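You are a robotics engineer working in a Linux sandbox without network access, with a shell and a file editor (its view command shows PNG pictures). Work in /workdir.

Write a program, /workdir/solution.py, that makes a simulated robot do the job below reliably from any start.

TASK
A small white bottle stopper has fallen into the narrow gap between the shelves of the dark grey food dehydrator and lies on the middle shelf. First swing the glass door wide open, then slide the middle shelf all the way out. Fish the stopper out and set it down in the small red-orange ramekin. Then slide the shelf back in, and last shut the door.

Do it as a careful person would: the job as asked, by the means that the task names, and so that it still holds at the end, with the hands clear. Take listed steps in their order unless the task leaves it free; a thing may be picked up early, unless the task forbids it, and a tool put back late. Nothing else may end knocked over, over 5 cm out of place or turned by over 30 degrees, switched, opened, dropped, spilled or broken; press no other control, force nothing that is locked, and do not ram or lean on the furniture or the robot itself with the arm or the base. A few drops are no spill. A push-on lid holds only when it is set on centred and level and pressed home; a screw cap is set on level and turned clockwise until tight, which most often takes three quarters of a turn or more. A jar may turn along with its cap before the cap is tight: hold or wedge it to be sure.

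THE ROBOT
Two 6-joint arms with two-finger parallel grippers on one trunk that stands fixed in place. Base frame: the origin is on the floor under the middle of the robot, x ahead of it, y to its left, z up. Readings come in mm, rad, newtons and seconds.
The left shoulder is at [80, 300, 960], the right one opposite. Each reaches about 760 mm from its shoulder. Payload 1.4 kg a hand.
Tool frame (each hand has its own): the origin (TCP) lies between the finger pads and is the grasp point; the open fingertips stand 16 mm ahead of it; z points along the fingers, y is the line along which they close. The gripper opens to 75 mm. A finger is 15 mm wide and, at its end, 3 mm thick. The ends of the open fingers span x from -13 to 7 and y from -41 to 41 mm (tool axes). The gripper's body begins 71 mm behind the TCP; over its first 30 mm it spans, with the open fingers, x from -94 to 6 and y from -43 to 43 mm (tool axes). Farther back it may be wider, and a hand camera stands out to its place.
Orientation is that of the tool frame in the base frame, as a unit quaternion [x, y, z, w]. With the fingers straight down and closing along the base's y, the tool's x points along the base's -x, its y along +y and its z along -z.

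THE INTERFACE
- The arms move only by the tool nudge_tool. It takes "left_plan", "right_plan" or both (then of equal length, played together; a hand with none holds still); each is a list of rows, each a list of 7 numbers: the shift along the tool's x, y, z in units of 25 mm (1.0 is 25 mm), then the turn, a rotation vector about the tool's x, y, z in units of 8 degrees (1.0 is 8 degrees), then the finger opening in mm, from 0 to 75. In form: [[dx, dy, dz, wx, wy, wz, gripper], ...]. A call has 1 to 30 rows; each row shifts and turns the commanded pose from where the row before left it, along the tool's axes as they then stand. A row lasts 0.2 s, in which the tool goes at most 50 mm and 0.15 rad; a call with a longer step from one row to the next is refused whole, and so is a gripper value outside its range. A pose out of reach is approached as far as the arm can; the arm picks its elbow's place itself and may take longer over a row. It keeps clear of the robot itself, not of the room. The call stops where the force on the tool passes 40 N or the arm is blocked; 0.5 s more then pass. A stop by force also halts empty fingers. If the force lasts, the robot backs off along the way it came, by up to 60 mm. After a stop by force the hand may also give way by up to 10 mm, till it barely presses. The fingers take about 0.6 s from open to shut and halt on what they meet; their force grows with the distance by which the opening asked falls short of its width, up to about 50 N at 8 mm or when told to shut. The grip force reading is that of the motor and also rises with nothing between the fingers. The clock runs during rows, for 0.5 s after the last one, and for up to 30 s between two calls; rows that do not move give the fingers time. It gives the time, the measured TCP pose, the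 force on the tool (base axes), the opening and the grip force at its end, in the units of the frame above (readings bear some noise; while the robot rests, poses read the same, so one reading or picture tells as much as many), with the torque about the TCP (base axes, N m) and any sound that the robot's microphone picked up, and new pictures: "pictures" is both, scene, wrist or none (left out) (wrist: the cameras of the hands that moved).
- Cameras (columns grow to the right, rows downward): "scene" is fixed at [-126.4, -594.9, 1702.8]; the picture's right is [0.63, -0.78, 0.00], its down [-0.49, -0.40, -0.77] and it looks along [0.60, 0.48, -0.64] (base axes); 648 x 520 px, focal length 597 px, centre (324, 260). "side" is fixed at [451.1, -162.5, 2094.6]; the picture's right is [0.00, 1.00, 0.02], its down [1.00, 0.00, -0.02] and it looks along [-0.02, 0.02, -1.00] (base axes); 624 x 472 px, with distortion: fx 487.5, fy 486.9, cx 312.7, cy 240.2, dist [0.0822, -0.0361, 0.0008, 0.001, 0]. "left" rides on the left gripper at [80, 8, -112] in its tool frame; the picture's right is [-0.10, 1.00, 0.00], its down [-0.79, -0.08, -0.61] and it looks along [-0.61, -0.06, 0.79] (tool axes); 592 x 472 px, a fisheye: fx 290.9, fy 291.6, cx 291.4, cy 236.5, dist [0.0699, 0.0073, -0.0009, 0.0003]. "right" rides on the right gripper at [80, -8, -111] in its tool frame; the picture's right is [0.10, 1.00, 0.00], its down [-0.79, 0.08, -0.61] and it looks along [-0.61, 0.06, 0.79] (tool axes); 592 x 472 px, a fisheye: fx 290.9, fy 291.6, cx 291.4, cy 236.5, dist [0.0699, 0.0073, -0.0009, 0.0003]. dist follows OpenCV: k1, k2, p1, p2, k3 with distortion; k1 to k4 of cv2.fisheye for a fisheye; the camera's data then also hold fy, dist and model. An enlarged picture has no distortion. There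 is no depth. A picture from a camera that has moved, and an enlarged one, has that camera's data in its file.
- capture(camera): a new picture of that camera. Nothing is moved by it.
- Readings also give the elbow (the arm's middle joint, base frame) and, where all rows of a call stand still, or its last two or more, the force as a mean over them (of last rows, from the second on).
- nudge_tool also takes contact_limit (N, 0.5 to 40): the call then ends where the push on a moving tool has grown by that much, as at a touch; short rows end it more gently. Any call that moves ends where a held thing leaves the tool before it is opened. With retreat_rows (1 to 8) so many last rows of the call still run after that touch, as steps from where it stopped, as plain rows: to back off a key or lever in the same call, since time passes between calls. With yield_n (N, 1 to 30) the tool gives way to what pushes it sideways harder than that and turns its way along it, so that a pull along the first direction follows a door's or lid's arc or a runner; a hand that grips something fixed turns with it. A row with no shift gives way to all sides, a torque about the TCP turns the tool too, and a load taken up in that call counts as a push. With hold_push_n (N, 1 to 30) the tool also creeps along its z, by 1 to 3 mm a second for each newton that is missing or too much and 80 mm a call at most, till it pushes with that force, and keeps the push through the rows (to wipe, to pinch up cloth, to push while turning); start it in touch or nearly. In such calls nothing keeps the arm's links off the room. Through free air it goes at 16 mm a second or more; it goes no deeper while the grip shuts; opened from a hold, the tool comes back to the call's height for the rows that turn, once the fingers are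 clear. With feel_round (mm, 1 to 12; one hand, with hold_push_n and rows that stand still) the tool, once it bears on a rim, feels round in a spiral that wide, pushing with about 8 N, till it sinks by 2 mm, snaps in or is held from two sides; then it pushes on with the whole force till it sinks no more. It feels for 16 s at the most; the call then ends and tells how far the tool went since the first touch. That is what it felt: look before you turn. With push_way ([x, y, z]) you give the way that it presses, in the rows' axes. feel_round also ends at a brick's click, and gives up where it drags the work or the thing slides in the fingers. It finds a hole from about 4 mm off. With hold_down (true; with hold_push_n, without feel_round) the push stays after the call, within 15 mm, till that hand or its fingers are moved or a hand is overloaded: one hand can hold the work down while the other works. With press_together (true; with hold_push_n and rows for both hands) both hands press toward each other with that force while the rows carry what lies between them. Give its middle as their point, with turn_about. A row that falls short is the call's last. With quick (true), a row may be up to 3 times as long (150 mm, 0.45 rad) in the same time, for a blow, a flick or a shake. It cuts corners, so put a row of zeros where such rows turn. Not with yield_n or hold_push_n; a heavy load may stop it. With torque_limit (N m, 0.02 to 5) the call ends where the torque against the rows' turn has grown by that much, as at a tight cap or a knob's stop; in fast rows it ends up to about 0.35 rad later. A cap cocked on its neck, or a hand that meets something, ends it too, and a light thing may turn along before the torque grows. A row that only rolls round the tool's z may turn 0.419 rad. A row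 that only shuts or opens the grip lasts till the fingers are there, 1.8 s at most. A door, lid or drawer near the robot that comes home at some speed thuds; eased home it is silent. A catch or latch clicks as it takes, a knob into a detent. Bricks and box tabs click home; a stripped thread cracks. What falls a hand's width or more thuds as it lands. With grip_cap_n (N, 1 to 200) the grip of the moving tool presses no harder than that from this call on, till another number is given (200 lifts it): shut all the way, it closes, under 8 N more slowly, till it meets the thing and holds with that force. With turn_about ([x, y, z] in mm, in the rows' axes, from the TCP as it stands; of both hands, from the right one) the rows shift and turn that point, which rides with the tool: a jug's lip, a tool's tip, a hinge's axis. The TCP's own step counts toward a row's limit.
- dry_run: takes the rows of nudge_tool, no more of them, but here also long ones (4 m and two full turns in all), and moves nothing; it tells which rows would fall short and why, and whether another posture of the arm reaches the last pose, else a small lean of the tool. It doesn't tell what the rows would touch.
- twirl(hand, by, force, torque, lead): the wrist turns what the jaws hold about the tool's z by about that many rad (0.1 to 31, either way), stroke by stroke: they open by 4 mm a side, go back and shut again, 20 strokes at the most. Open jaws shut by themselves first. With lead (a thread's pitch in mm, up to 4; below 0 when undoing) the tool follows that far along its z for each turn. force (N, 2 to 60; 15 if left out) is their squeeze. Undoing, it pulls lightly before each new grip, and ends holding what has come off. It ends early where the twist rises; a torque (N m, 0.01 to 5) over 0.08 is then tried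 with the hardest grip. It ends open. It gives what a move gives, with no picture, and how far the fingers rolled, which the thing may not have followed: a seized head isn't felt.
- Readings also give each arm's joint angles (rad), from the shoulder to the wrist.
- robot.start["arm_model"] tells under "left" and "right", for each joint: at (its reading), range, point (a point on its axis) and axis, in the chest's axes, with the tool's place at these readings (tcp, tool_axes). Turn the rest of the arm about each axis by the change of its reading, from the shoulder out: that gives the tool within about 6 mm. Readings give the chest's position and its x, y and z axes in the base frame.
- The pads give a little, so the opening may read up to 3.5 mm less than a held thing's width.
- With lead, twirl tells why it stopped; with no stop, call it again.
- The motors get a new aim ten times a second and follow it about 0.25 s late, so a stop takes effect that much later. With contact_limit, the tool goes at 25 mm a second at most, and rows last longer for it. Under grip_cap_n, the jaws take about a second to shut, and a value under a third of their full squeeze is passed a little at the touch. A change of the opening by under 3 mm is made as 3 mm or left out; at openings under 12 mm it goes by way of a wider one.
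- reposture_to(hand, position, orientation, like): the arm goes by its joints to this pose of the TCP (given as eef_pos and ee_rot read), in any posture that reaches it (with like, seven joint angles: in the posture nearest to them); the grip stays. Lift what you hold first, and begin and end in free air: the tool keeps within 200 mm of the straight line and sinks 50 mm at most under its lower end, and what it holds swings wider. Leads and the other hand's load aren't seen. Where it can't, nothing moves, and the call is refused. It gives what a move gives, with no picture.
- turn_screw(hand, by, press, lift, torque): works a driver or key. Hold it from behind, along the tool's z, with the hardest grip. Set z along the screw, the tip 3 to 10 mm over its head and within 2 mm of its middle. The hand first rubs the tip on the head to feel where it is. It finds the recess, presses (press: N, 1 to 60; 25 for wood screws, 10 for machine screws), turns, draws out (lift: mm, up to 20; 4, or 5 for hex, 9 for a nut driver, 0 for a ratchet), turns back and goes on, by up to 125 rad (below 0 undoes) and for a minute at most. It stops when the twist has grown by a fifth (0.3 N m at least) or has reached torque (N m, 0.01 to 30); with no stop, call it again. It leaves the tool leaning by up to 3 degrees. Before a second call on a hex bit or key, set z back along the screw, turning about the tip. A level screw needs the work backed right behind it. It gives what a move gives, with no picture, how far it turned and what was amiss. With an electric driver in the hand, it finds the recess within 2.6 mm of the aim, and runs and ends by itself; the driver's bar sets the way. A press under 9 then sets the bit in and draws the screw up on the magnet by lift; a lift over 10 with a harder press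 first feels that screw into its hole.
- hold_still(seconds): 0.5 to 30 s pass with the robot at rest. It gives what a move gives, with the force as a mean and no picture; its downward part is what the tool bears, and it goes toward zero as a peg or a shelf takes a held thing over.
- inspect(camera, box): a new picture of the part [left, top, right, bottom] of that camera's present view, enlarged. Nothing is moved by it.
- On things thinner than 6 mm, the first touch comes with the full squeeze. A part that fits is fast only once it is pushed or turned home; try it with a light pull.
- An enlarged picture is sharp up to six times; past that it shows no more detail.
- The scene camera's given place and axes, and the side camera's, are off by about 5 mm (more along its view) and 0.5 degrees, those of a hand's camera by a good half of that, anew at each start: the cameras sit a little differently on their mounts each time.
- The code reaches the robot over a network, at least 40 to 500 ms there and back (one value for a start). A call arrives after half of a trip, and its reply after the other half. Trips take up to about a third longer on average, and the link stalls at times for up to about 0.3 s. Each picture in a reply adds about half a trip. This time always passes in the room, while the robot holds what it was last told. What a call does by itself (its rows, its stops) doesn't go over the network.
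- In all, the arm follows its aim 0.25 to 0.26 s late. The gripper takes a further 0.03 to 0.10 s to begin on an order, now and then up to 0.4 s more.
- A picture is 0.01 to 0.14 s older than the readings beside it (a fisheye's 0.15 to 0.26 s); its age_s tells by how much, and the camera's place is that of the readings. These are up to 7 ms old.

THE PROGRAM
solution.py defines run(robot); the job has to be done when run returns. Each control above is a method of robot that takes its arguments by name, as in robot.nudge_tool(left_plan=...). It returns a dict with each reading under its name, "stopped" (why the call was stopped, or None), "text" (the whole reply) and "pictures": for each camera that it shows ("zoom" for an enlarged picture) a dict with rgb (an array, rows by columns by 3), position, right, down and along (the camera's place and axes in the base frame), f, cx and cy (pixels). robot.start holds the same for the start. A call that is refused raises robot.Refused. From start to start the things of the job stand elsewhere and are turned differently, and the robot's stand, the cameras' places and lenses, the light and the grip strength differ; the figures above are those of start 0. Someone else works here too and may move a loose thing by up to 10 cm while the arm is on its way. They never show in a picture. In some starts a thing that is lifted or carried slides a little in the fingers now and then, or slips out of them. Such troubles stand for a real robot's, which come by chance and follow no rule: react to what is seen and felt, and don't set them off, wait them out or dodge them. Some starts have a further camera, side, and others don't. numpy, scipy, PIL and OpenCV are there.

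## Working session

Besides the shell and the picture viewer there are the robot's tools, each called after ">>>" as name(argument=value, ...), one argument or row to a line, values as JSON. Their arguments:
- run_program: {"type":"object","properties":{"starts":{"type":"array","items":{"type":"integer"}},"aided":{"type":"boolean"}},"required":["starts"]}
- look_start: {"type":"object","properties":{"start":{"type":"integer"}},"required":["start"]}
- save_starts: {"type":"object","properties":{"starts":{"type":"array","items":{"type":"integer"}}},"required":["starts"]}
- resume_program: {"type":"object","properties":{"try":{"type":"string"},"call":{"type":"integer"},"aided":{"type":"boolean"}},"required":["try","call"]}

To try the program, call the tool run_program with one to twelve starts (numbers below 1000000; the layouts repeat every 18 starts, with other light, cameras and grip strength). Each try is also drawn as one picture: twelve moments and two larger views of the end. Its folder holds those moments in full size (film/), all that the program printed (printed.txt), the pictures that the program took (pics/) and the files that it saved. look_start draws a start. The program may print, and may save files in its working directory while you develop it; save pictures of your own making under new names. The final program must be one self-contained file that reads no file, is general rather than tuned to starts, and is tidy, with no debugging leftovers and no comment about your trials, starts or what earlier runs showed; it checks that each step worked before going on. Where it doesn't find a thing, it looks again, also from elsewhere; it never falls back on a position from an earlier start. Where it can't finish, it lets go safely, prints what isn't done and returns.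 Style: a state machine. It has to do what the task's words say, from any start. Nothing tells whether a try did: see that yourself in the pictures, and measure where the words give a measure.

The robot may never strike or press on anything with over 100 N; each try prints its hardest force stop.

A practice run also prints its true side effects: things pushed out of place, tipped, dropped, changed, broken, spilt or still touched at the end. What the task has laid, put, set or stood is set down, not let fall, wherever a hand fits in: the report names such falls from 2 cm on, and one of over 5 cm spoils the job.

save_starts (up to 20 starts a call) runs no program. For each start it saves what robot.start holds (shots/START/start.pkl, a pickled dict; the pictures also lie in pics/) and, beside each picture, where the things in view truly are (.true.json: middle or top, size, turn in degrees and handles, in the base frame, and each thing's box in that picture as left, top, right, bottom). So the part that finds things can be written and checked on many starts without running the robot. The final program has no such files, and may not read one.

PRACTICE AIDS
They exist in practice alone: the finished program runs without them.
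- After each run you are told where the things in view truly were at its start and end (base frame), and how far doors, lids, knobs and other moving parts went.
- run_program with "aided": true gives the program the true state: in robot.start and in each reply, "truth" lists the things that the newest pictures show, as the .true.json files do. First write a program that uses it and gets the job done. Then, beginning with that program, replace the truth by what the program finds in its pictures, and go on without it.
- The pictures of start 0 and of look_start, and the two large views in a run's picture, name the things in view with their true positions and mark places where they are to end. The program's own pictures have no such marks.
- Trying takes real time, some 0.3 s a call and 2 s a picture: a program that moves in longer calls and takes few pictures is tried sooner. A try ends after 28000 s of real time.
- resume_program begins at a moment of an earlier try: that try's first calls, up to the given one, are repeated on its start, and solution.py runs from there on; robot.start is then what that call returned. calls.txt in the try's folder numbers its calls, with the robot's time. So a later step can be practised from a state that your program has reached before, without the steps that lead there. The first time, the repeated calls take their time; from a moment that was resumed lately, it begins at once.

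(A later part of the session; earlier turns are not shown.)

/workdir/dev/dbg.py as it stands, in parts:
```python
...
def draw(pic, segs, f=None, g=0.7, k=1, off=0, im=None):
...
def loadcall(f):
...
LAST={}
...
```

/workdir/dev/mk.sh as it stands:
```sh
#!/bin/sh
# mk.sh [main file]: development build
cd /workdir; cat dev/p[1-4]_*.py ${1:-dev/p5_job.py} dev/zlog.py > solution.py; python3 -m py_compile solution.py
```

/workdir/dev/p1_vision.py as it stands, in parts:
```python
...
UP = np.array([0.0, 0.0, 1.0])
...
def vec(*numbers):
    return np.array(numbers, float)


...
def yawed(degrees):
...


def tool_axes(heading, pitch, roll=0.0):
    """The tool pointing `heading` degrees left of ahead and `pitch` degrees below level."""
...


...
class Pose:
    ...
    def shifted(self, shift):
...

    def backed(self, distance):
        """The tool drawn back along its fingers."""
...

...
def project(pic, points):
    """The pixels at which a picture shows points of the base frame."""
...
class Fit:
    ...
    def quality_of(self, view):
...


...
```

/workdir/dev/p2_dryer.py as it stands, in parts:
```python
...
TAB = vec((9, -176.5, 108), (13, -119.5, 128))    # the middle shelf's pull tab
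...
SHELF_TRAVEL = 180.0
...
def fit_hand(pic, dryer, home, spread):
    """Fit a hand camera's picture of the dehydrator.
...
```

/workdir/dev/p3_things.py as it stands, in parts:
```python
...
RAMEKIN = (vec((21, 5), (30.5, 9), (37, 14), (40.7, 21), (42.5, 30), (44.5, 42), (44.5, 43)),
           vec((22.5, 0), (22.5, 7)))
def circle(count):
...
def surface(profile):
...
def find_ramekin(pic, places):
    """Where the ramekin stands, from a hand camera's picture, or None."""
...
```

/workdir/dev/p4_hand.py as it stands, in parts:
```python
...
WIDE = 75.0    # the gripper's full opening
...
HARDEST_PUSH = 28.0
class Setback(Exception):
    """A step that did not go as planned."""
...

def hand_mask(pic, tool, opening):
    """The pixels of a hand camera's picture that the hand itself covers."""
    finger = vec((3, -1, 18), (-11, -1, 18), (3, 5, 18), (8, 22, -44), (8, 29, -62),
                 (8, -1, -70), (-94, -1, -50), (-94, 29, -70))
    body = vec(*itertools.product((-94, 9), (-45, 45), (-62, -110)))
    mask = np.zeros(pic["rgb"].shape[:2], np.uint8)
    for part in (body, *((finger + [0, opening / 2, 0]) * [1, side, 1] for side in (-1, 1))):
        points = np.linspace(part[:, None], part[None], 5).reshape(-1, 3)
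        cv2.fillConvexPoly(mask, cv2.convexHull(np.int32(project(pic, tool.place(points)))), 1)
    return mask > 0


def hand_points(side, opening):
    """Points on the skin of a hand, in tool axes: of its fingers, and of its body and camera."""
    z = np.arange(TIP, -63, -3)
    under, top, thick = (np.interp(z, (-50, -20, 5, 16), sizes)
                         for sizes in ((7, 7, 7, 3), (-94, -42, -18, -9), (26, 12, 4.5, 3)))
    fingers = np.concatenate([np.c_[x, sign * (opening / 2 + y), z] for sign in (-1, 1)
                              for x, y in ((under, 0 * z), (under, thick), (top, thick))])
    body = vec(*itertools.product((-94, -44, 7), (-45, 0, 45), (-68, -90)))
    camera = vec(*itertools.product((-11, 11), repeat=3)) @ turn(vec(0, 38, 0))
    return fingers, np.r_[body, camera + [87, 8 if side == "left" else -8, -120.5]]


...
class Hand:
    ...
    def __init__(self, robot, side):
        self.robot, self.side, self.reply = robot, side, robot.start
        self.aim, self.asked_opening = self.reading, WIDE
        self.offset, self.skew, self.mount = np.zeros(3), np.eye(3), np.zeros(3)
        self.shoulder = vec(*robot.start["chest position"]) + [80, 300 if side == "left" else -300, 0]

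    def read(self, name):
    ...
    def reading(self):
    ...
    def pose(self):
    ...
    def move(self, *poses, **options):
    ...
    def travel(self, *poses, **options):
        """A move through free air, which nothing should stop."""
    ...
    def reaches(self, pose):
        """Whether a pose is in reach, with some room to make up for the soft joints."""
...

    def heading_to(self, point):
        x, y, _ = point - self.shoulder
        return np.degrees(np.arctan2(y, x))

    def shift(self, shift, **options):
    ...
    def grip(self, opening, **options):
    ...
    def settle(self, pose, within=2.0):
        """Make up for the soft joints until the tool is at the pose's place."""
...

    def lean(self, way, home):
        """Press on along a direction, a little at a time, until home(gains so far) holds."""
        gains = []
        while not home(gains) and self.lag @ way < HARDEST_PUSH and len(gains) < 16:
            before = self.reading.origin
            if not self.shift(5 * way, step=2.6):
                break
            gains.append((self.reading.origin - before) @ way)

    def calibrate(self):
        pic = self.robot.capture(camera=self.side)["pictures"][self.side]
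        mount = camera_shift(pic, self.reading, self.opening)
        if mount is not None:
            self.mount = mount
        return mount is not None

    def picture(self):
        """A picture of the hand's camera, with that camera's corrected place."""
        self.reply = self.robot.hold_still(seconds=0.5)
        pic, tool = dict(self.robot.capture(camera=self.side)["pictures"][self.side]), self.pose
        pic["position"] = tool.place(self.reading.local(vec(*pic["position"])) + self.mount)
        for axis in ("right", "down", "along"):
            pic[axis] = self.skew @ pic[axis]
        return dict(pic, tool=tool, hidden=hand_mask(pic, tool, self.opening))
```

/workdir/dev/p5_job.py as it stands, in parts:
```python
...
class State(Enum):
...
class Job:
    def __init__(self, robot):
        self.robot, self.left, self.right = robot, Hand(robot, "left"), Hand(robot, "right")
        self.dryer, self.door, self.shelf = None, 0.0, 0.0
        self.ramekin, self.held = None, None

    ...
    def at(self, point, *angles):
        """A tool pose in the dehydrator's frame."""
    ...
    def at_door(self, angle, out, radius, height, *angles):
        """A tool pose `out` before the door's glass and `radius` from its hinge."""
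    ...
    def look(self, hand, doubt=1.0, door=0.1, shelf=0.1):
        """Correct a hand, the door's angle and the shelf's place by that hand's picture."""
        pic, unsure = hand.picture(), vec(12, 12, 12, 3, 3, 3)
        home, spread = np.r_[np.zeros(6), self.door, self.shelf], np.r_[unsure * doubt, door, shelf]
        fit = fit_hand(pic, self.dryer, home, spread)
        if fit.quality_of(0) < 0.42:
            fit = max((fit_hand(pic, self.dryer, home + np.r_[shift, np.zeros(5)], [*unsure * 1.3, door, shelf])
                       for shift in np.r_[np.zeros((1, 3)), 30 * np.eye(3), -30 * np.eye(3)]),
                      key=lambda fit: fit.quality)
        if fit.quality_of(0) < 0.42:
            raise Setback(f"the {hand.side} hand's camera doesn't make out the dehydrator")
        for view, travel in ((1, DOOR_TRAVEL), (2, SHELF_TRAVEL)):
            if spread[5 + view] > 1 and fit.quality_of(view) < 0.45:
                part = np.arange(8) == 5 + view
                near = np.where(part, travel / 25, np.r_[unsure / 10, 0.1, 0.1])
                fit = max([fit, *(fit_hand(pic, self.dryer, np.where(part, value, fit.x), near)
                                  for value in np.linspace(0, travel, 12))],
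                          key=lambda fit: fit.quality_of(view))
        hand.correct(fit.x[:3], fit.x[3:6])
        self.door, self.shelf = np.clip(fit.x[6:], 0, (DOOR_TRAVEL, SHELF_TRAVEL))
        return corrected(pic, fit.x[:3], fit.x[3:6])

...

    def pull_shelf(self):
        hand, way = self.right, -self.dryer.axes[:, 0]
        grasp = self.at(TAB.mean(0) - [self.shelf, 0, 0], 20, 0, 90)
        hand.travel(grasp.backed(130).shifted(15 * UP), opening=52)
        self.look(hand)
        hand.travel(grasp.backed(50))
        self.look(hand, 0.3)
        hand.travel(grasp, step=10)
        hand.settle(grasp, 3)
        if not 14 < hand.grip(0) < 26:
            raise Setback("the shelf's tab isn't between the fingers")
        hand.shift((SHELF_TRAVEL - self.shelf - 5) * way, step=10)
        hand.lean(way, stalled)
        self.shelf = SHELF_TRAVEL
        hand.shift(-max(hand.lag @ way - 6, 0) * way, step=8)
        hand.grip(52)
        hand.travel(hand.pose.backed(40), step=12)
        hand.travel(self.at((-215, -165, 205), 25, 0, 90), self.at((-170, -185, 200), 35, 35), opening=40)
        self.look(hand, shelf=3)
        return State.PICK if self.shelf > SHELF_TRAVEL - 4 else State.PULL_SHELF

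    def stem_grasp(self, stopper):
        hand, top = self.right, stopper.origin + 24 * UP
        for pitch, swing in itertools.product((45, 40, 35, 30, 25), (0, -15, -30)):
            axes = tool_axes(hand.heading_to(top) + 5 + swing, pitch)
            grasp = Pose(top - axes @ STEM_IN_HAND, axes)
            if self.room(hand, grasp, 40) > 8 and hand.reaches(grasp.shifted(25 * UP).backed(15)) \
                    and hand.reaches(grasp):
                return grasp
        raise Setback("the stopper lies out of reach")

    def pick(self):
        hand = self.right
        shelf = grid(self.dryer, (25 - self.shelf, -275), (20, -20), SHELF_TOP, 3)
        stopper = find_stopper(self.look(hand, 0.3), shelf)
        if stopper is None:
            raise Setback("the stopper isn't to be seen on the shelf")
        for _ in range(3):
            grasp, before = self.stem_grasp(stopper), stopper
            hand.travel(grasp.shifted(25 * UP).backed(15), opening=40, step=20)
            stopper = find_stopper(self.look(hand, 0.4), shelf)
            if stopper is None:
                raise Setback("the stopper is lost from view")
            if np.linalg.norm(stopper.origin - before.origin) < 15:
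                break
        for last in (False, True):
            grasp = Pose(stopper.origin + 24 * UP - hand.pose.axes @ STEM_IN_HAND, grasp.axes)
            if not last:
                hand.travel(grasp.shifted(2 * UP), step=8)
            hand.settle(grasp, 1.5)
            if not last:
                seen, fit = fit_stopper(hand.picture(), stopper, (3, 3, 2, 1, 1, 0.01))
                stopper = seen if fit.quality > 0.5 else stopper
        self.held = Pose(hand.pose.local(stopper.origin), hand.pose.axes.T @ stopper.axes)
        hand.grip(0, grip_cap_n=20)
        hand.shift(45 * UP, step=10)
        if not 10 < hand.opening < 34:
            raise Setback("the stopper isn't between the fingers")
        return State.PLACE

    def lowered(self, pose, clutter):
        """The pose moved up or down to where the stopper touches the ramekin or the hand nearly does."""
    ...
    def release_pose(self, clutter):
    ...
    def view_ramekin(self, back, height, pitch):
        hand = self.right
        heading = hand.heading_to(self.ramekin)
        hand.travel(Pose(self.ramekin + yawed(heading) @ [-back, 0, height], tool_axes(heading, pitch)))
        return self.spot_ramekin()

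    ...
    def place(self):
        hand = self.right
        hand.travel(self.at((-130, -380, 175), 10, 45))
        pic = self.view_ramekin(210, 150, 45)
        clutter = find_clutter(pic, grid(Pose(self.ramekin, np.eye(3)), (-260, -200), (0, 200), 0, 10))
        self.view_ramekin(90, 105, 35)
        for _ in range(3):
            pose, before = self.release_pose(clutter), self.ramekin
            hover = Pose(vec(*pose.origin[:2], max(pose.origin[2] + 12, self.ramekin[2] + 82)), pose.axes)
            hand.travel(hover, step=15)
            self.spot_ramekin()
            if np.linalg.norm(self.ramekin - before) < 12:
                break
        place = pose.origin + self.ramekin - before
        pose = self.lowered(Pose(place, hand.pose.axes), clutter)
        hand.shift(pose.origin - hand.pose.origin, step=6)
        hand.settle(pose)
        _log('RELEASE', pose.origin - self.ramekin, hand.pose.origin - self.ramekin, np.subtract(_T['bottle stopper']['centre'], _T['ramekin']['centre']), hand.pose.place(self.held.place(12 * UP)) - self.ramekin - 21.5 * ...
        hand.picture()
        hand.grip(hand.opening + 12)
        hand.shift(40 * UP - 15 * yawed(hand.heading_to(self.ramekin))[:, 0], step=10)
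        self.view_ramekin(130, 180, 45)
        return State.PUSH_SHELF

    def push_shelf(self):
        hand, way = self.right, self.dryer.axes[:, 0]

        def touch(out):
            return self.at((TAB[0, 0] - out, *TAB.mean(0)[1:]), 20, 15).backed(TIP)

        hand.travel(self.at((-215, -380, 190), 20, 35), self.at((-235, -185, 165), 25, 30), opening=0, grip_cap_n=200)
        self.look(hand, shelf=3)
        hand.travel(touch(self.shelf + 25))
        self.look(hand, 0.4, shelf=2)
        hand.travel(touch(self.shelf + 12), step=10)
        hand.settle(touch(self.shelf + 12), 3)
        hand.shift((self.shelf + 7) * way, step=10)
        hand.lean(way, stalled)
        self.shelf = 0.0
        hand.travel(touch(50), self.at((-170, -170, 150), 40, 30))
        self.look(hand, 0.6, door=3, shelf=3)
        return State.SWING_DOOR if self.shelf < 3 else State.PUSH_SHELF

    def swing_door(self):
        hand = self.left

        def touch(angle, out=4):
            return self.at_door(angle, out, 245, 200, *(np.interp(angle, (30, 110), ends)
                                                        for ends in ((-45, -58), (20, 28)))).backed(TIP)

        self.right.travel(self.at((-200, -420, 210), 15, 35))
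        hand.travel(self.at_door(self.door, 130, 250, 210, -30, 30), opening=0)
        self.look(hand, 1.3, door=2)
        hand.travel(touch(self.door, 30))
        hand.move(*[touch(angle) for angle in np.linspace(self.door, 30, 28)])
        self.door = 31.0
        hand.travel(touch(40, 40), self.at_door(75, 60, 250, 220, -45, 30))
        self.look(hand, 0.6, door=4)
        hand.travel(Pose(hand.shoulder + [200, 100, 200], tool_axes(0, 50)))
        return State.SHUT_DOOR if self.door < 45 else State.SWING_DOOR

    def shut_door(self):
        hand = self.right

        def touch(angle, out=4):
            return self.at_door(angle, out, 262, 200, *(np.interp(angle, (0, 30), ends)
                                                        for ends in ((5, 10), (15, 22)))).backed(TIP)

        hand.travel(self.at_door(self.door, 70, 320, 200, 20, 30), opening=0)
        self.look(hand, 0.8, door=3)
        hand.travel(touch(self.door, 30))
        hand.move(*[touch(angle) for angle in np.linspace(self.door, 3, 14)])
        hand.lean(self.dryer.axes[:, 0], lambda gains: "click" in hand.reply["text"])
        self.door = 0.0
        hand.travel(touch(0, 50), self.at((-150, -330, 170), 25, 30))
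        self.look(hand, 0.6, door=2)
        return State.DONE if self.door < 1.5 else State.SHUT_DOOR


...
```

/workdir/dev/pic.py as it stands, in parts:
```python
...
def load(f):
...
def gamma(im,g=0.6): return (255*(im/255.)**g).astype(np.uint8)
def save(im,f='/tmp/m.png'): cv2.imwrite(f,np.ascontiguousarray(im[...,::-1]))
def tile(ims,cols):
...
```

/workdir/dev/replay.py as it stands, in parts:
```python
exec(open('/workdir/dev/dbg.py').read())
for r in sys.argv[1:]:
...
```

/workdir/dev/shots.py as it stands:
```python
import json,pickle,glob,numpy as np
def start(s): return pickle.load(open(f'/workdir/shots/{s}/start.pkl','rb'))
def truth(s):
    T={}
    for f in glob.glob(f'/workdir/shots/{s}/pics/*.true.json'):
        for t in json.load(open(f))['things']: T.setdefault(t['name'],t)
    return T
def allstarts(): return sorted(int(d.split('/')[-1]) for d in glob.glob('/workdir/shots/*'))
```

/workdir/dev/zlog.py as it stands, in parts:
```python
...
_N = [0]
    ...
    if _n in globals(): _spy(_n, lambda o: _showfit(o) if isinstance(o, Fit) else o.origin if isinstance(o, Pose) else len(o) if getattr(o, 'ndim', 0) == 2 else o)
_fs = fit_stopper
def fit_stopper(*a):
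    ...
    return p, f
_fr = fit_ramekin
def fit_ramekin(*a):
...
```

```bash
cd /workdir; cat > dev/lg.py <<'E'
import sys,re
# lg.py run [from-state] [to-state]: compact log
L=open(f'/workdir/runs/{sys.argv[1]}/log.txt').read().split('\n')
on=len(sys.argv)<3; out=[]
for l in L:
    if l.startswith('=='):
        if len(sys.argv)>2 and l.endswith(sys.argv[2]): on=True
        if len(sys.argv)>3 and l.endswith(sys.argv[3]): on=False
    if not on: continue
    if l.startswith('      at'): out[-1]+=' @'+re.sub(r' +',' ',l[8:]); continue
    if 'dry_run' in l:
        if out[-1].startswith('dry'): out[-1]+=l.split()[-1][0]
        else: out.append('dry '+l.split()[-1][0])
        continue
    if 'capture' in l: continue
    l=re.sub(r' t [\d.]+ \[[^\]]*\]','',l); l=re.sub(r', \[\d+\.0, -\d+\.0, 93\d\.0\]\]',']',l); l=re.sub(r'(\d)\.0\b',r'\1',l); l=re.sub(r' +',' ',l).replace(', ',',')
    if l.strip().startswith(('fit_stopper','fit_ramekin')) and out[-1][:22]==l[:22]: continue
    out.append(l[:250])
print('\n'.join(out))
E
python3 dev/lg.py 015_start16 PICK
```

```text
== State.PICK
 fit_hand [ 0. -0. 0.1 0. -0. 0. 109.4 178.8] q 0.61 [0.55,0.82,0.57] 0.3s
 fit_stopper [ 562.2 -23.5 1032.9] tilt [ 0.1 0. 10. ] q 0.91
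 fit_stopper [ 584.2 -6.8 1025.2] tilt [ 0.1 0. 10. ] q 0.58
 fit_stopper [ 561.1 -24.3 1033.4] tilt [ 0.1 0. 10. ] q 0.91
 find_stopper [ 561.1 -24.3 1033.4] 0.5s
dry sssoo
59 r 3 F [-10.3,-5.5,-7.6] g 39.7 0.1 [110,180,[567,-20,1038],0]  @ [ 543.7 -35.9 1103. ] lag [ 1.5 0.5 -6.4] 
 fit_hand [ 0.3 0.3 -0.9 -0.2 -0.1 -0.1 109.4 178.8] q 0.58 [0.55,0.72,0.54] 0.3s
 fit_stopper [ 562.8 -23.4 1032.7] tilt [ 0.1 0. 10. ] q 0.94
 fit_stopper [ 563.8 -22.7 1032.2] tilt [-0. -0. 10.] q 0.93
 find_stopper [ 562.8 -23.4 1032.7] 0.5s
62 r 5 F [2.5,1.2,3.3] g 39.7 0 [110,180,[567,-20,1038],0]  @ [ 554.4 -29.3 1073.4] lag [ 1.9 1.4 -10.2] 
63 r 2 F [4,1.5,3.6] g 39.7 0 [110,180,[567,-20,1038],0]  @ [ 556.6 -27.5 1058.5] lag [ 1.6 1.1 -7.4] 
64 r 1 F [-1.3,-2.3,-1.6] g 39.7 0.1 [110,180,[567,-20,1038],0]  @ [ 556.4 -27.1 1058.3] lag [ 1.4 0.3 -4.5] 
65 r 1 F [-5,-2.3,-3.6] g 39.7 0 [110,180,[567,-20,1038],0]  @ [ 556.2 -27.7 1058. ] lag [ 1.5 0.1 -1.2] 
66 r 1 F [-6.2,-3.3,-2.2] g 39.7 0 [110,180,[567,-20,1038],0]  @ [ 556.6 -27.4 1065.1] lag [ 1.2 -0.4 -5.1] 
67 r 1 F [2,0.7,2.9] g 39.7 0.2 [110,180,[567,-20,1038],0]  @ [ 556.4 -28.3 1062.3] lag [ 1.1 0.1 -6.1] 
 fit_stopper [ 563.8 -23.8 1032.1] tilt [ 0.1 0.1 10. ] q 0.82
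70 r 1 F [1.1,0.6,2.7] g 39.7 0.1 [110,180,[567,-20,1038],0]  @ [ 556.4 -28.7 1060.9] lag [ 1.9 0.5 -6.1] 
71 r 1 F [5.1,1.8,2] g 15.1 16.1 [110,180,[567,-18,1038],1]  @ [ 558.8 -24.8 1061.4] lag [-0.5 -3.4 -6.6] 
72 r 5 F [-6.5,-3.3,-4] g 15.1 16.3 [110,180,[563,-21,1074],2]  @ [ 556. -27.5 1096.5] lag [ 2.3 -0.7 3.3] 
== State.PLACE
73 r 8 F [10.7,0.9,4.9] g 15.1 16.5 [110,180,[564,-248,1066],6]  @ [ 554.6 -250.8 1089.8] lag [-2.6 -1.9 3.3] 
74 r 5 F [-8.1,0.8,-4] g 15.1 16.1 [110,180,[616,-368,1049],5]  @ [ 605.2 -369.2 1072.3] lag [ 3.9 -3.3 -4.2] 
 fit_ramekin [ 814.2 -403.4 913.1] [-3. 3.7 -5.1 -0.5 2.9 0. ] q 0.65 [0.68,0.58,0.71]
 fit_ramekin [ 812.7 -403.3 913.6] [ 30.7 -1.1 -21.7 -0.5 3. 0. ] q 0.65 [0.66,0.57,0.72]
 fit_ramekin [ 734.2 -393.2 938.3] [-12.8 4. -14.2 -0.1 -0.7 -0. ] q 0.42 [0.26,0.48,0.5]
 find_ramekin [ 814.2 -403.4 913.1] 0.6s
 find_clutter 262 0.0s
77 r 5 F [-0.3,-0.3,-0.3] g 15.1 16 [110,180,[684,-376,1030],1] ['right hand out of reach,approached as far as the arm can: row 3 (row 3: the arm is stretched; short by 7 mm and 0 rad)'] @ [ 667.1 -378.2 1033.1] lag [0. 0. 0.] STOP
 fit_ramekin [ 826. -404.7 908.2] [-18.2 10.7 -4.9 2.3 4.7 -0. ] q 0.61 [0.5,0.65,0.71]
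 fit_ramekin [ 815.4 -403.5 916.7] [ 2.8 7. -9.2 -0.2 1. 0. ] q 0.51 [0.52,0.47,0.55]
 fit_ramekin [ 782.6 -392.2 927.7] [ 1.6 13.3 -11.2 1.6 1.2 0. ] q 0.41 [0.23,0.46,0.53]
 fit_ramekin [ 811.7 -402.8 917.5] [21.5 0.6 4.5 -0.3 1.5 0. ] q 0.52 [0.56,0.47,0.53]
 fit_ramekin [ 809. -401.8 918.7] [45. -2.2 -7.2 1.7 -0.3 -0. ] q 0.50 [0.47,0.49,0.55]
 fit_ramekin [ 744. -386.6 951.1] [ 6.3 9.3 12.2 1.3 0.7 -0. ] q 0.34 [0.11,0.43,0.49]
 find_ramekin [ 826. -404.7 908.2] 1.2s
dry sssssssssso
91 r 9 F [-6.2,0.2,0.7] g 15.1 16 [110,180,[813,-405,997],45]  @ [ 795.9 -400.5 993.6] lag [-1.8 7. -3.4] 
 fit_ramekin [ 814.8 -402.7 924.1] [-5.2 -4. 15.9 -0.5 -2.3 -0. ] q 0.57 [0.51,0.52,0.66]
 fit_ramekin [ 812.1 -403.5 922.7] [ 7.3 -0.7 9.2 -0.7 -0.6 -0. ] q 0.55 [0.49,0.59,0.58]
 fit_ramekin [ 811.1 -404.9 924. ] [21.6 2. 5.1 -0.5 -2.3 0. ] q 0.56 [0.47,0.53,0.67]
 fit_ramekin [ 886.2 -359.1 926.4] [ 0.3 -2.4 18.2 -1.3 -2.5 0. ] q 0.60 [0.39,0.57,0.85]
 fit_ramekin [ 875.2 -365.6 926.1] [11. -0.6 12.6 -1.1 -2.4 -0. ] q 0.60 [0.43,0.54,0.83]
 fit_ramekin [ 833.1 -391. 924.8] [ -9.3 -17.7 5.9 -0.4 -2.3 -0. ] q 0.62 [0.45,0.57,0.84]
 find_ramekin [ 833.1 -391. 924.8] 1.7s
dry ssssssssssso
106 r 2 F [-10.3,0.8,0.4] g 15.1 16.8 [110,180,[816,-395,993],47]  @ [ 802.1 -389.5 1009.6] lag [-3.9 9.4 -2.8] 
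 fit_ramekin [ 814.3 -403.3 923.8] [-6.8 5.7 -0.9 -1.1 -1.6 -0. ] q 0.58 [0.44,0.59,0.7]
 fit_ramekin [ 797.4 -413.5 926.4] [-9.1 -2.3 -2.2 -1.6 -3. -0. ] q 0.54 [0.13,0.56,0.88]
 fit_ramekin [ 820.9 -401.7 924. ] [29. 11.8 -8.6 -0.9 -1.5 0. ] q 0.63 [0.52,0.58,0.76]
 fit_ramekin [ 972.9 -309.5 926.2] [ -4.2 -14.5 1.4 -1.9 -1.9 -0. ] q 0.60 [0.4,0.54,0.89]
 fit_ramekin [ 972.1 -309.9 926.2] [25.2 -1.3 -2.5 -1.9 -1.7 0. ] q 0.60 [0.4,0.54,0.89]
 fit_ramekin [ 917.1 -326.1 925. ] [ 0.4 -3.9 -7.6 -1.8 -1.8 0. ] q 0.49 [0.32,0.44,0.74]
 find_ramekin [ 820.9 -401.7 924. ] 1.4s
dry sssssssssso
120 r 1 F [-5.4,1.4,-3.1] g 15.1 16.4 [110,180,[809,-394,982],44]  @ [ 793.9 -393.3 1000.1] lag [-4.9 2.7 5.9] 
 fit_ramekin [ 813.7 -407.9 925.4] [10.9 -0.2 1.4 -2.2 -2.9 0. ] q 0.57 [0.44,0.49,0.76]
 fit_ramekin [ 814. -407.7 925.4] [24.9 2.7 -2.4 -2.2 -2.9 0. ] q 0.58 [0.45,0.52,0.74]
 fit_ramekin [ 809.3 -406.7 924.7] [34.1 6.3 -6.8 -1. -2.7 0. ] q 0.54 [0.48,0.52,0.62]
 fit_ramekin [ 872. -412.4 927.7] [ 9.1 7.3 3.7 -0.3 -2.6 0. ] q 0.55 [0.31,0.54,0.78]
 fit_ramekin [ 841.8 -419.4 927.3] [-1.2 1.7 -0.5 -2.3 -2.7 0. ] q 0.52 [0.26,0.49,0.79]
 fit_ramekin [ 814. -434.5 928. ] [ -9.1 -11.9 -3.5 -1.3 -1.9 0. ] q 0.45 [0.11,0.48,0.73]
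 find_ramekin [ 814. -407.7 925.4] 1.3s
123 r 3 F [10.3,-0.8,-1] g 15.1 16.1 [110,180,[797,-398,968],44]  @ [ 781.4 -397.2 987.2] lag [-4.2 3.3 7.3] 
RELEASE [-31.9 11.1 63.4] [-32.6 10.5 61.8] [-19. 2. 33.] [-17.2 3.6 31.4]
126 r 1 F [8.3,-1.1,-1.1] g 27 0.1 [110,180,[820,-407,933],0]  @ [ 781.4 -397.2 987.4] lag [-4.2 3.3 7.1] 
127 r 5 F [7.1,-1.3,0.1] g 27 0 [110,180,[820,-407,933],0]  @ [ 768. -396. 1037.4] lag [-5.7 4.3 -2.9] 
128 r 8 F [1.5,0.4,0.8] g 27 0.1 [110,180,[820,-407,933],0] ['right hand out of reach,approached as far as the arm can: row 4 (row 4: the arm is stretched; short by 11 mm and 0.105 rad)'] @ [ 734.6 -391.2 1080.9] lag [0. 0. 0.] STOP
 fit_ramekin [ 814.9 -408.3 915.7] [ 6.9 -0.6 -9.7 -1.3 1.2 -0. ] q 0.67 [0.68,0.6,0.7]
 fit_ramekin [ 814.8 -408.3 915.7] [ 28. -0.5 -22.1 -1.3 1.3 -0. ] q 0.67 [0.66,0.61,0.72]
 fit_ramekin [ 777.3 -410.8 953.5] [11.6 -2.9 3.3 0.7 -1.7 0. ] q 0.33 [0.08,0.39,0.49]
 find_ramekin [ 814.8 -408.3 915.7] 0.5s
== State.PUSH_SHELF
131 r 18 F [-5.2,-5.3,-2.9] g 0 41.7 [110,180,[820,-407,933],0]  @ [ 449.9 -58.6 1077.1] lag [-2.3 1.2 6. ] 
 fit_hand [ 0.5 -1.8 1.5 0.5 -0.3 0.5 109.4 176.7] q 0.66 [0.64,0.78,0.52] 0.3s
134 r 3 F [-0.2,-0.4,2.9] g 0 41.4 [110,180,[820,-407,933],0]  @ [ 481.2 -26. 1043.5] lag [-5.7 0.2 -3.3] 
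 fit_hand [ -2.5 0.8 0.4 0.7 0.1 0.2 109.5 178.7] q 0.61 [0.58,0.77,0.53] 0.2s
137 r 2 F [-6.2,-2.5,-2.4] g 0 41.5 [110,180,[820,-407,933],0]  @ [ 486.9 -24.8 1035.8] lag [-0.5 -1. 4.5] 
138 r 1 F [-2.9,-1.2,-1.1] g 0 41.8 [110,180,[820,-407,933],0]  @ [ 488.1 -24.9 1039.4] lag [-2.1 -1.8 5.4] 
139 r 19 F [-10.3,-4.2,-2.8] g 0 42.1 [110,3.5,[820,-407,933],0]  @ [ 673. -25.8 1043.3] lag [-1.3 -1.5 1.5] 
140 r 2 F [-11.4,-4,-2.7] g 0 41.5 [110,-0,[820,-407,933],0]  @ [ 676.7 -25.9 1043.2] lag [-0. -1.4 1.6] 
141 r 2 F [-10.2,-3.7,-1] g 0 41 [110,-0,[820,-407,933],0]  @ [ 676.9 -24.5 1041.2] lag [ 4.8 -2.8 3.6] 
142 r 2 F [-11.2,-4.3,-2.1] g 0 41.9 [110,-0,[820,-407,933],0]  @ [ 679.5 -20.2 1026.7] lag [ 7.2 -7.1 18.1] 
143 r 2 F [-4.6,-0.9,1.9] g 0 41.8 [110,-0,[820,-407,933],0]  @ [ 679.9 -20.4 1027.9] lag [11.8 -6.9 16.9] 
144 r 2 F [-24,-8.9,-3.3] g 0 42 [110,-0,[820,-407,933],0]  @ [ 680.3 -20.5 1027.4] lag [16.4 -6.8 17.4] 
145 r 7 F [-2.5,-0.5,-3.4] g 0 41.6 [110,0,[820,-407,933],0]  @ [ 517.1 -39.2 1057.7] lag [-4.5 -3.3 10.5] 
 fit_hand [ 1.4 0.9 -1.7 -1.1 0.4 -0. 109.2 -1.9] q 0.77 [0.68,0.9,0.88] 0.1s
== State.SWING_DOOR
148 r 9 F [-1.1,0.6,-4.1] g 0 41.3 [110,0,[820,-407,933],0]  @ [ 485.5 -292.2 1116.2] lag [-3.6 -0.3 11.9] 
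149 l 12 F [-4,-1.7,0.2] g 0 41.2 [110,0,[820,-407,933],0]  @ [ 487.7 333.1 1127. ] lag [ 2.6 -0.8 1.1] 
 fit_hand [ -3.8 0.6 4.9 0.5 0.1 -1.1 109.9 0. ] q 0.54 [0.55,0.48,0.6] 0.2s
152 l 4 F [-5.9,-2.8,-4.8] g 0 41.6 [110,0,[820,-407,933],0]  @ [ 455.3 254.1 1126.5] lag [ 0.6 -2.9 -0.8] 
153 l 28 F [-5,4.3,-1.6] g 0 41.7 [29.3,-0,[820,-407,933],0]  @ [ 544.2 -71.8 1128.6] lag [ 1.8 -0.4 -5. ] 
154 l 9 F [2,-0.4,0.2] g 0 41.8 [29.3,-0,[820,-407,933],0]  @ [ 428.2 118.5 1140.2] lag [-2. 2.5 -2.1] 
 fit_hand [ 1.3 -1.3 -0.9 1.7 0.1 -0.4 29.2 0. ] q 0.60 [0.63,0.47,0.63] 0.2s
157 l 11 F [-0.5,-1.8,-5.2] g 0 42 [29.3,-0,[820,-407,933],0]  @ [ 281.2 399.3 1158.3] lag [-1. 0.9 1.6] 
== State.SHUT_DOOR
158 r 6 F [-0.1,-1.5,1] g 0 41.4 [29.3,-0,[820,-407,933],0]  @ [ 466.4 -118.2 1116.1] lag [-1. 0.4 2. ] 
 fit_hand [ 1.6 -1.4 3.4 0.7 -0.1 -0.1 28.7 0. ] q 0.58 [0.58,0.49,0.71] 0.2s
161 r 2 F [-4.4,-4.5,-1.9] g 0 41.7 [29.3,-0,[820,-407,933],0]  @ [ 516.5 -94.6 1116.4] lag [-0.8 4.2 7.6] 
162 r 14 F [-4.8,-0.4,-1.7] g 0 41.1 [-0,0,[820,-407,933],0] ['heard: click'] @ [ 650.3 -136.1 1117. ] lag [-0.9 0.2 5.4] 
163 r 6 F [5.6,0.9,3] g 0 41.7 [-0,0,[820,-407,933],0]  @ [ 538.8 -200.1 1081.3] lag [-6.6 -2.5 6.8] 
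 fit_hand [-0.8 4.2 -4.6 -0.1 -0.6 -0.6 0. 0. ] q 0.60 [0.56,0.27,0.79] 0.1s
 fit_hand [-0.9 4.2 -4.6 -0.1 -0.6 -0.6 0.1 0. ] q 0.59 [0.56,0.26,0.79] 0.1s
 fit_hand [-0.9 4.4 -4.6 -0.1 -0.6 -0.6 2.1 0. ] q 0.59 [0.56,0.28,0.79] 0.1s
 fit_hand [-1. 4.3 -4.5 -0.1 -0.6 -0.6 20.2 0. ] q 0.51 [0.56,0.14,0.79] 0.1s
 fit_hand [-0.9 4.1 -4.7 -0.1 -0.7 -0.6 32. 0. ] q 0.52 [0.56,0.22,0.79] 0.1s
 fit_hand [-0.8 4.1 -4.8 -0.1 -0.7 -0.6 40.6 0. ] q 0.48 [0.56,0.09,0.79] 0.1s
 fit_hand [-0.9 4.3 -4.6 -0.1 -0.6 -0.6 51.3 0. ] q 0.50 [0.56,0.13,0.79] 0.1s
 fit_hand [-0.8 4.3 -4.7 -0.1 -0.7 -0.6 58.9 0. ] q 0.52 [0.56,0.08,0.79] 0.1s
 fit_hand [-0.8 4.3 -4.8 -0.1 -0.7 -0.6 70.5 0. ] q 0.53 [0.56,0.06,0.79] 0.1s
 fit_hand [-0.9 4.2 -4.6 -0.1 -0.6 -0.6 90.4 0. ] q 0.55 [0.56,0.21,0.79] 0.1s
 fit_hand [-0.9 4.2 -4.7 -0.1 -0.6 -0.6 90.9 0. ] q 0.56 [0.56,0.21,0.79] 0.1s
 fit_hand [-0.8 4.4 -4.7 -0.1 -0.7 -0.6 91.2 0. ] q 0.55 [0.56,0.2,0.79] 0.1s
 fit_hand [ -0.9 4.3 -4.5 -0.1 -0.6 -0.6 110.8 0. ] q 0.54 [0.57,0.05,0.79] 0.1s
== State.SHUT_DOOR
166 r 3 F [-8.8,-1.9,-4.9] g 0 41.4 [-0,0,[820,-407,933],0]  @ [ 602. -193.7 1113.1] lag [-1.2 3.5 5. ] 
 fit_hand [-0. -2.8 1.7 -0. 0.3 -0.2 0.1 0. ] q 0.59 [0.56,0.4,0.72] 0.1s
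 fit_hand [-0. -2.8 1.6 -0. 0.3 -0.2 0.1 0. ] q 0.59 [0.56,0.4,0.72] 0.1s
 fit_hand [-0.1 -2.7 1.7 -0. 0.3 -0.2 8.2 0. ] q 0.52 [0.56,0.25,0.72] 0.1s
 fit_hand [-0.1 -2.8 1.6 0. 0.3 -0.2 20.8 0. ] q 0.51 [0.56,0.19,0.71] 0.1s
 fit_hand [-0.1 -2.8 1.7 -0. 0.3 -0.2 28.2 0. ] q 0.51 [0.56,0.13,0.72] 0.1s
 fit_hand [-0.1 -2.8 1.7 -0. 0.3 -0.2 40.9 0. ] q 0.53 [0.56,0.16,0.72] 0.1s
 fit_hand [-0. -2.7 1.5 -0. 0.2 -0.2 46.6 0. ] q 0.53 [0.56,0.12,0.72] 0.1s
 fit_hand [-0.1 -2.7 1.6 -0. 0.3 -0.2 56.9 0. ] q 0.54 [0.56,0.08,0.72] 0.1s
 fit_hand [-0. -2.8 1.7 0. 0.3 -0.2 71.6 0. ] q 0.55 [0.56,0.1,0.71] 0.1s
 fit_hand [-0.1 -2.8 1.7 0. 0.3 -0.2 79.2 0. ] q 0.55 [0.56,0.07,0.71] 0.1s
 fit_hand [-0. -2.7 1.7 -0. 0.3 -0.2 90.5 0. ] q 0.55 [0.56,0.12,0.71] 0.1s
 fit_hand [ -0.1 -2.8 1.6 -0. 0.3 -0.2 102.9 0. ] q 0.56 [0.56,0.12,0.72] 0.1s
 fit_hand [ -0.1 -2.7 1.6 -0. 0.3 -0.2 109.5 0. ] q 0.56 [0.56,0.11,0.72] 0.1s
169 r 4 F [4.3,1.6,3.3] g 0 41.6 [-0,0,[820,-407,933],0]  @ [ 639.2 -139.6 1124.3] lag [-2.6 3.3 -2. ] 
170 r 14 F [5.4,1.9,0.6] g 0 41.5 [-0,0,[820,-407,933],0]  @ [ 655.9 -136.7 1108. ] lag [-6.5 0.7 14.5] 
171 r 2 F [-4,-0.7,-2.2] g 0 41.3 [-0,0,[820,-407,933],0]  @ [ 656.2 -136.8 1108. ] lag [-1.8 0.8 14.5] 
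172 r 2 F [-7.8,-2.2,-2.7] g 0 41.9 [-0,0,[820,-407,933],0]  @ [ 661.1 -135.9 1120.5] lag [-1.7 -0.1 2. ] 
173 r 2 F [-7.1,-2.4,-3.8] g 0 41.4 [-0,0,[820,-407,933],0]  @ [ 665.8 -135.7 1117.2] lag [-1.4 -0.3 5.3] 
174 r 2 F [-11.4,-2.2,-3.6] g 0 41.7 [-0,0,[820,-407,933],0]  @ [ 666.4 -135.8 1117.1] lag [ 3. -0.2 5.4] 
175 r 2 F [-12.6,-3,-3.3] g 0 41.4 [-0,0,[820,-407,933],0]  @ [ 666.6 -133.1 1106.7] lag [ 7.8 -2.9 15.8] 
176 r 2 F [-14.4,-3.1,-2.8] g 0 41.1 [-0,0,[820,-407,933],0]  @ [ 666.6 -131. 1104. ] lag [12.8 -5. 18.5] 
177 r 2 F [-16.4,-2.4,-3.6] g 0 41.4 [-0,0,[820,-407,933],0]  @ [ 667. -129. 1099.1] lag [17.4 -7.1 23.4] 
178 r 2 F [-18.3,-3,-2.9] g 0 41.4 [-0,0,[820,-407,933],0]  @ [ 667.1 -127.4 1095.1] lag [22.3 -8.7 27.4] 
179 r 2 F [-19.6,-2.7,-2.8] g 0 41.7 [-0,0,[820,-407,933],0]  @ [ 667.3 -125.4 1089.1] lag [ 27.1 -10.7 33.4] 
180 r 2 F [-19.1,-1.4,-2.2] g 0 41.4 [-0,0,[820,-407,933],0]  @ [ 667.9 -123.1 1083. ] lag [ 31.5 -13. 39.5] 
181 r 7 F [6.3,2,2.4] g 0 41.4 [0,0,[820,-407,933],0]  @ [ 537.4 -199.4 1081.8] lag [-5.2 -3.3 6.3] 
 fit_hand [-0.4 2.3 -1.1 -0.1 -0.1 0.2 0.2 0. ] q 0.60 [0.57,0.3,0.74] 0.2s
 fit_hand [-0.5 2.3 -1. -0.1 -0. 0.2 0.3 -0. ] q 0.59 [0.57,0.32,0.74] 0.1s
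 fit_hand [-0.4 2.7 -1.1 -0.1 -0.1 0.1 6.2 -0. ] q 0.53 [0.57,0.26,0.74] 0.2s
 fit_hand [-0.5 2.1 -1.1 -0. -0.1 0.2 20.5 -0. ] q 0.52 [0.57,0.19,0.73] 0.2s
 fit_hand [-0.3 2.4 -0.8 -0.1 0. 0.2 31.3 -0. ] q 0.51 [0.57,0.21,0.74] 0.2s
 fit_hand [-0.5 2.4 -1. -0.1 -0.1 0.2 41.2 -0. ] q 0.48 [0.57,0.11,0.74] 0.2s
 fit_hand [-0.5 2.3 -1.4 -0.1 -0.2 0.2 51. -0. ] q 0.49 [0.57,0.11,0.74] 0.2s
 fit_hand [-0.5 2.4 -1. -0.1 -0.1 0.2 56.1 -0. ] q 0.52 [0.57,0.11,0.74] 0.2s
 fit_hand [-0.5 2.3 -0.9 -0.1 -0. 0.2 68.2 -0. ] q 0.53 [0.57,0.09,0.74] 0.2s
 fit_hand [-0.5 2.3 -0.9 -0.1 -0. 0.2 84.7 -0. ] q 0.55 [0.57,0.2,0.74] 0.2s
 fit_hand [-0.5 2.4 -1.1 -0.1 -0.1 0.2 85.4 -0. ] q 0.55 [0.57,0.2,0.74] 0.2s
 fit_hand [-0.5 2.3 -0.9 -0.1 0. 0.2 99.8 -0. ] q 0.54 [0.57,0.06,0.74] 0.2s
 fit_hand [ -0.5 2.2 -0.9 -0. 0. 0.2 111.5 -0. ] q 0.54 [0.57,0.09,0.73] 0.1s
```

```bash
cd /workdir; cat > /tmp/r3.py <<'E'
exec(open('/workdir/dev/dbg.py').read())
ims=[]
for fn in sys.argv[1:]:
    a,k,T=loadcall(fn); p=a[0]
    o=find_ramekin(*a); pose,fit=fit_ramekin(p,o,(3,3,3))
    print(fn,pose.origin,fit.x[3:5],[round(float(fit.quality_of(i)),2) for i in range(3)])
    K=400/np.ptp(project(p,pose.place(surface(RAMEKIN[0])))[:,0])
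    im=cv2.resize(gamma(p['rgb'],.7),None,fx=K,fy=K,interpolation=cv2.INTER_CUBIC)
    raw=im.copy()
    for v in (1,2):
        off=(fit.view<v).sum(); im=draw(p,LAST['views'][v][2](fit.x),fit,k=K,im=im,off=off)
    u,v=(project(p,pose.origin+24*UP)*K).astype(int)
    cut=lambda im:cv2.getRectSubPix(im,(460,330),(float(u),float(v)))[::-1,::-1]
    ims.append(np.vstack([cut(raw),cut(im)]))
save(tile(ims,4))
E
ls runs/015_start*/*ramekin*; python3 /tmp/r3.py runs/015_start16/076_find_ramekin.pkl runs/015_start16/079_find_ramekin.pkl runs/015_start16/130_find_ramekin.pkl $(ls runs/015_start0/*find_ramekin.pkl | sed -n 2p)
```

```text
runs/015_start0/065_find_ramekin.pkl
runs/015_start0/068_find_ramekin.pkl
runs/015_start0/076_find_ramekin.pkl
runs/015_start0/090_find_ramekin.pkl
runs/015_start16/076_find_ramekin.pkl
runs/015_start16/079_find_ramekin.pkl
runs/015_start16/093_find_ramekin.pkl
runs/015_start16/108_find_ramekin.pkl
runs/015_start16/122_find_ramekin.pkl
runs/015_start16/130_find_ramekin.pkl
runs/015_start16/076_find_ramekin.pkl [ 815.1 -403.5  912.7] [-0.5  2.9] [0.67, 0.58, 0.71]
runs/015_start16/079_find_ramekin.pkl [ 826.4 -404.5  908.1] [2.3 4.6] [0.51, 0.64, 0.7]
runs/015_start16/130_find_ramekin.pkl [ 814.9 -408.3  915.7] [-1.3  1.2] [0.67, 0.61, 0.72]
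runs/015_start0/068_find_ramekin.pkl [ 765.3 -400.6  921.2] [-0.8 -1.9] [0.62, 0.67, 0.73]
```

View /tmp/m.png

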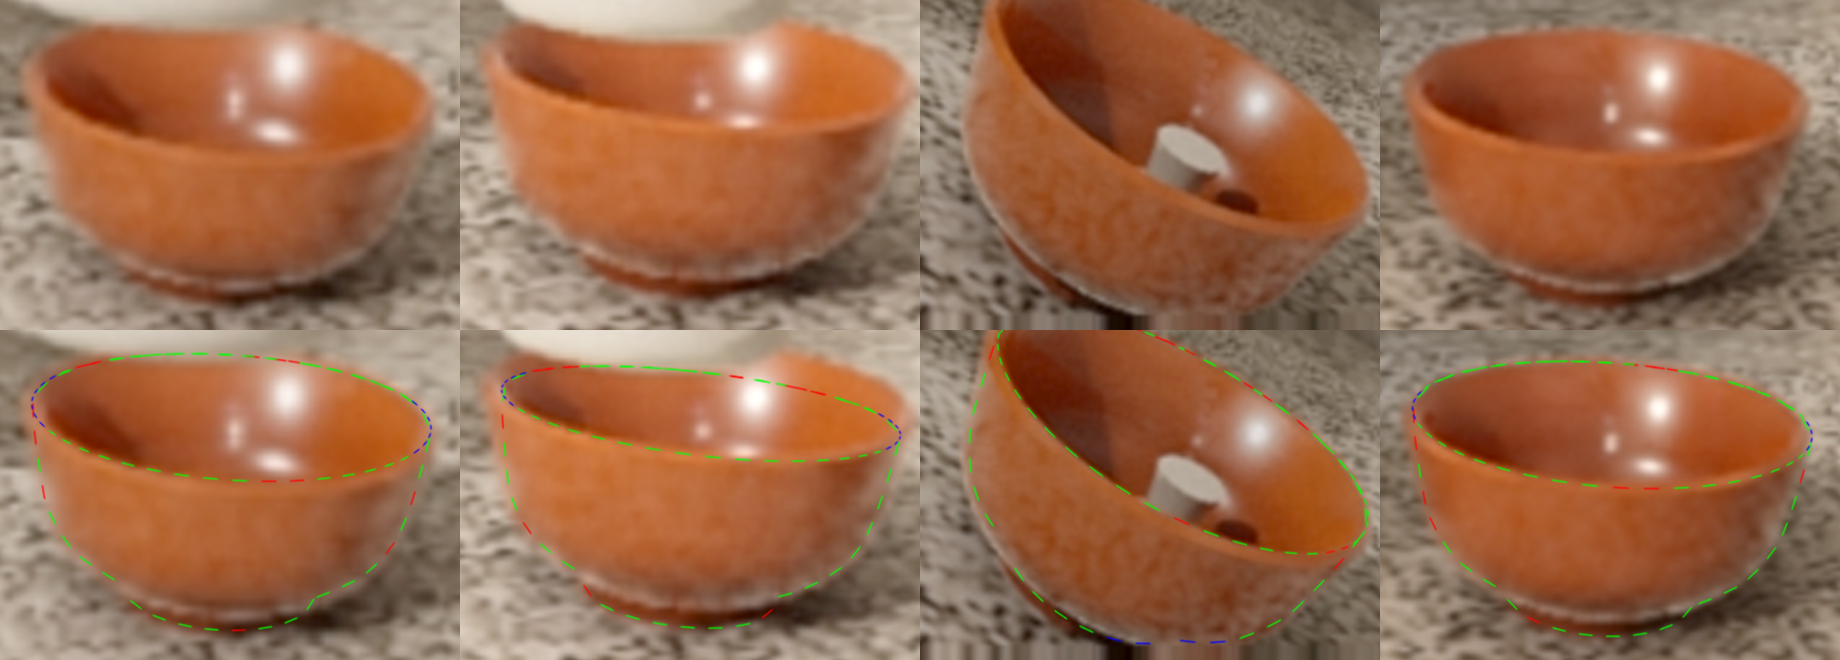

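```bash
cd /workdir; python3 - <<'E'
import re
s=open('dev/p4_hand.py').read()
a=s.index('def hand_mask'); b=s.index('def hand_points')
s=s[:a]+'''def hand_mask(pic, tool, opening, load):
    """The pixels of a hand camera's picture that the hand itself and its load cover."""
    finger = vec((3, -1, 18), (-11, -1, 18), (3, 5, 18), (8, 22, -44), (8, 29, -62),
                 (8, -1, -70), (-94, -1, -50), (-94, 29, -70))
    body = vec(*itertools.product((-94, 9), (-45, 45), (-62, -110)))
    parts = [body, *((finger + [0, opening / 2, 0]) * [1, side, 1] for side in (-1, 1))]
    if load is not None:
        parts.append(load.place(np.concatenate([np.c_[20 * circle(8), np.full(8, z)] for z in (-3, 15)])))
    mask = np.zeros(pic["rgb"].shape[:2], np.uint8)
    for part in parts:
        points = np.linspace(part[:, None], part[None], 5).reshape(-1, 3)
        cv2.fillConvexPoly(mask, cv2.convexHull(np.int32(project(pic, tool.place(points)))), 1)
    return mask > 0


'''+s[b:]
s=s.replace("hidden=hand_mask(pic, tool, self.opening))","hidden=hand_mask(pic, tool, self.opening, self.load))")
s=s.replace("        self.aim, self.asked_opening = self.reading, WIDE\n","        self.aim, self.asked_opening, self.load = self.reading, WIDE, None\n")
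a=s.index('    def lean'); b=s.index('    def calibrate')
s=s[:a]+'''    def lean(self, way, home):
        """Press on along a line, a little at a time, until home(gains so far) holds."""
        start, gains = self.reading.origin, []
        while not home(gains) and self.lag @ way < HARDEST_PUSH and len(gains) < 16:
            before = self.reading.origin
            astray = before - start - (before - start) @ way * way
            if not self.shift(5 * way - 0.5 * astray, step=3):
                break
            gains.append((self.reading.origin - before) @ way)

'''+s[b:]
s=s.replace('''    def heading_to(''','''    def drawn_in(self, pose):
        """The pose drawn towards the shoulder as far as it takes to reach it."""
        for _ in range(10):
            if self.reaches(pose):
                break
            pose = pose.shifted(yawed(self.heading_to(pose.origin)) @ [-20, 0, 0])
        return pose

    def heading_to(''')
open('dev/p4_hand.py','w').write(s)

s=open('dev/p5_job.py').read()
s=s.replace("self.ramekin, self.held = None, None","self.ramekin = None").replace("self.held","self.right.load")
s=s.replace('''                fit = max([fit, *(fit_hand(pic, self.dryer, np.where(part, value, fit.x), near)
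                                  for value in np.linspace(0, travel, 12))],
                          key=lambda fit: fit.quality_of(view))
''','''                other = max((fit_hand(pic, self.dryer, np.where(part, value, fit.x), near)
                             for value in np.linspace(0, travel, 12)), key=lambda fit: fit.quality_of(view))
                if other.quality_of(view) > max(fit.quality_of(view) + 0.1, 0.42):
                    fit = other
''')
a=s.index('    def pull_shelf'); b=s.index('    def stem_grasp')
s=s[:a]+'''    def slide_shelf(self, goal):
        """Take the middle shelf by its tab and slide it against its stop."""
        hand, way = self.right, self.dryer.axes[:, 0] * (1 if goal == 0 else -1)

        def grasp():
            return self.at(TAB.mean(0) - [self.shelf, 0, 0], 20, 0, 90)

        def clear_of_tab():
            out = self.shelf / SHELF_TRAVEL
            return grasp().backed(130 - 80 * out).shifted((15 + 70 * out) * UP)

        hand.travel(clear_of_tab(), opening=52, grip_cap_n=200)
        self.look(hand)
        hand.travel(grasp().backed(45))
        self.look(hand, 0.3)
        hand.travel(grasp(), step=10)
        hand.settle(grasp(), 3)
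        if not 14 < hand.grip(0) < 26:
            raise Setback("the shelf's tab isn't between the fingers")
        hand.shift(max(abs(goal - self.shelf) - 6, 1) * way, step=10)
        hand.lean(way, stalled)
        self.shelf = goal
        hand.move(hand.pose.shifted(5 * way), step=8)
        hand.grip(52)
        hand.travel(grasp().backed(45), step=12)
        hand.travel(clear_of_tab(), self.at((-170, -185, 200), 35, 35), opening=40)
        self.look(hand, door=3, shelf=3)

    def pull_shelf(self):
        self.slide_shelf(SHELF_TRAVEL)
        return State.PICK if self.shelf > SHELF_TRAVEL - 4 else State.PULL_SHELF

'''+s[b:]
a=s.index('    def push_shelf'); b=s.index('    def swing_door')
s=s[:a]+'''    def push_shelf(self):
        self.right.travel(self.at((-170, -380, 200), 15, 35), self.at((-170, -185, 200), 35, 35))
        self.look(self.right, shelf=3)
        self.slide_shelf(0.0)
        return State.SWING_DOOR if self.shelf < 3 else State.PUSH_SHELF

'''+s[b:]
s=s.replace("hand.travel(Pose(self.ramekin + yawed(heading) @ [-back, 0, height], tool_axes(heading, pitch)))","view = Pose(self.ramekin + yawed(heading) @ [-back, 0, height], tool_axes(heading, pitch))\n        hand.travel(hand.drawn_in(view))")
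s=s.replace("self.view_ramekin(210, 150, 45)","self.view_ramekin(230, 160, 38)").replace("hand.travel(self.at((-130, -380, 175), 10, 45))","hand.travel(self.at((-130, -380, 175), 10, 38))")
a=s.index('        self.view_ramekin(90, 105, 35)'); b=s.index("        pose = self.lowered(Pose(place, hand.pose.axes), clutter)")
s=s[:a]+'''        for _ in range(3):
            self.view_ramekin(100, 125, 28)
            pose, before = self.release_pose(clutter), self.ramekin
            hand.travel(Pose(vec(*pose.origin[:2], max(pose.origin[2] + 12, before[2] + 82)), pose.axes), step=15)
            pic = hand.picture()
            seen, fit = fit_ramekin(pic, before, (3, 5, 6))
            _pk.dump(({k: v for k, v in pic.items() if k != 'tool'}, before, dict(_T), hand.pose.place(hand.load.place(12 * UP))), open('%03d_hover.pkl' % _N[0], 'wb'))
            if fit.quality_of(0) > 0.35 and np.linalg.norm((seen.origin - before)[:2]) < 15:
                break
        self.ramekin = seen.origin
        place = pose.origin + self.ramekin - before
'''+s[b:]
s=s.replace("        hand.picture()\n        hand.grip(hand.opening + 12)\n","        hand.grip(hand.opening + 12)\n        hand.load = None\n")
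s=s.replace("self.view_ramekin(130, 180, 45)","self.view_ramekin(110, 190, 38)")
s=s.replace('''        hand.lean(self.dryer.axes[:, 0], lambda gains: "click" in hand.reply["text"])
''','''        hand.lean(self.dryer.axes[:, 0], lambda gains: "click" in hand.reply["text"])
''')
s=s.replace("hand.travel(self.at_door(self.door, 70, 320, 200, 20, 30), opening=0)","hand.travel(self.at_door(self.door, 70, 320, 200, 20, 30), opening=0)")
open('dev/p5_job.py','w').write(s)
E
sh dev/mk.sh
```

```text
(no output)
```

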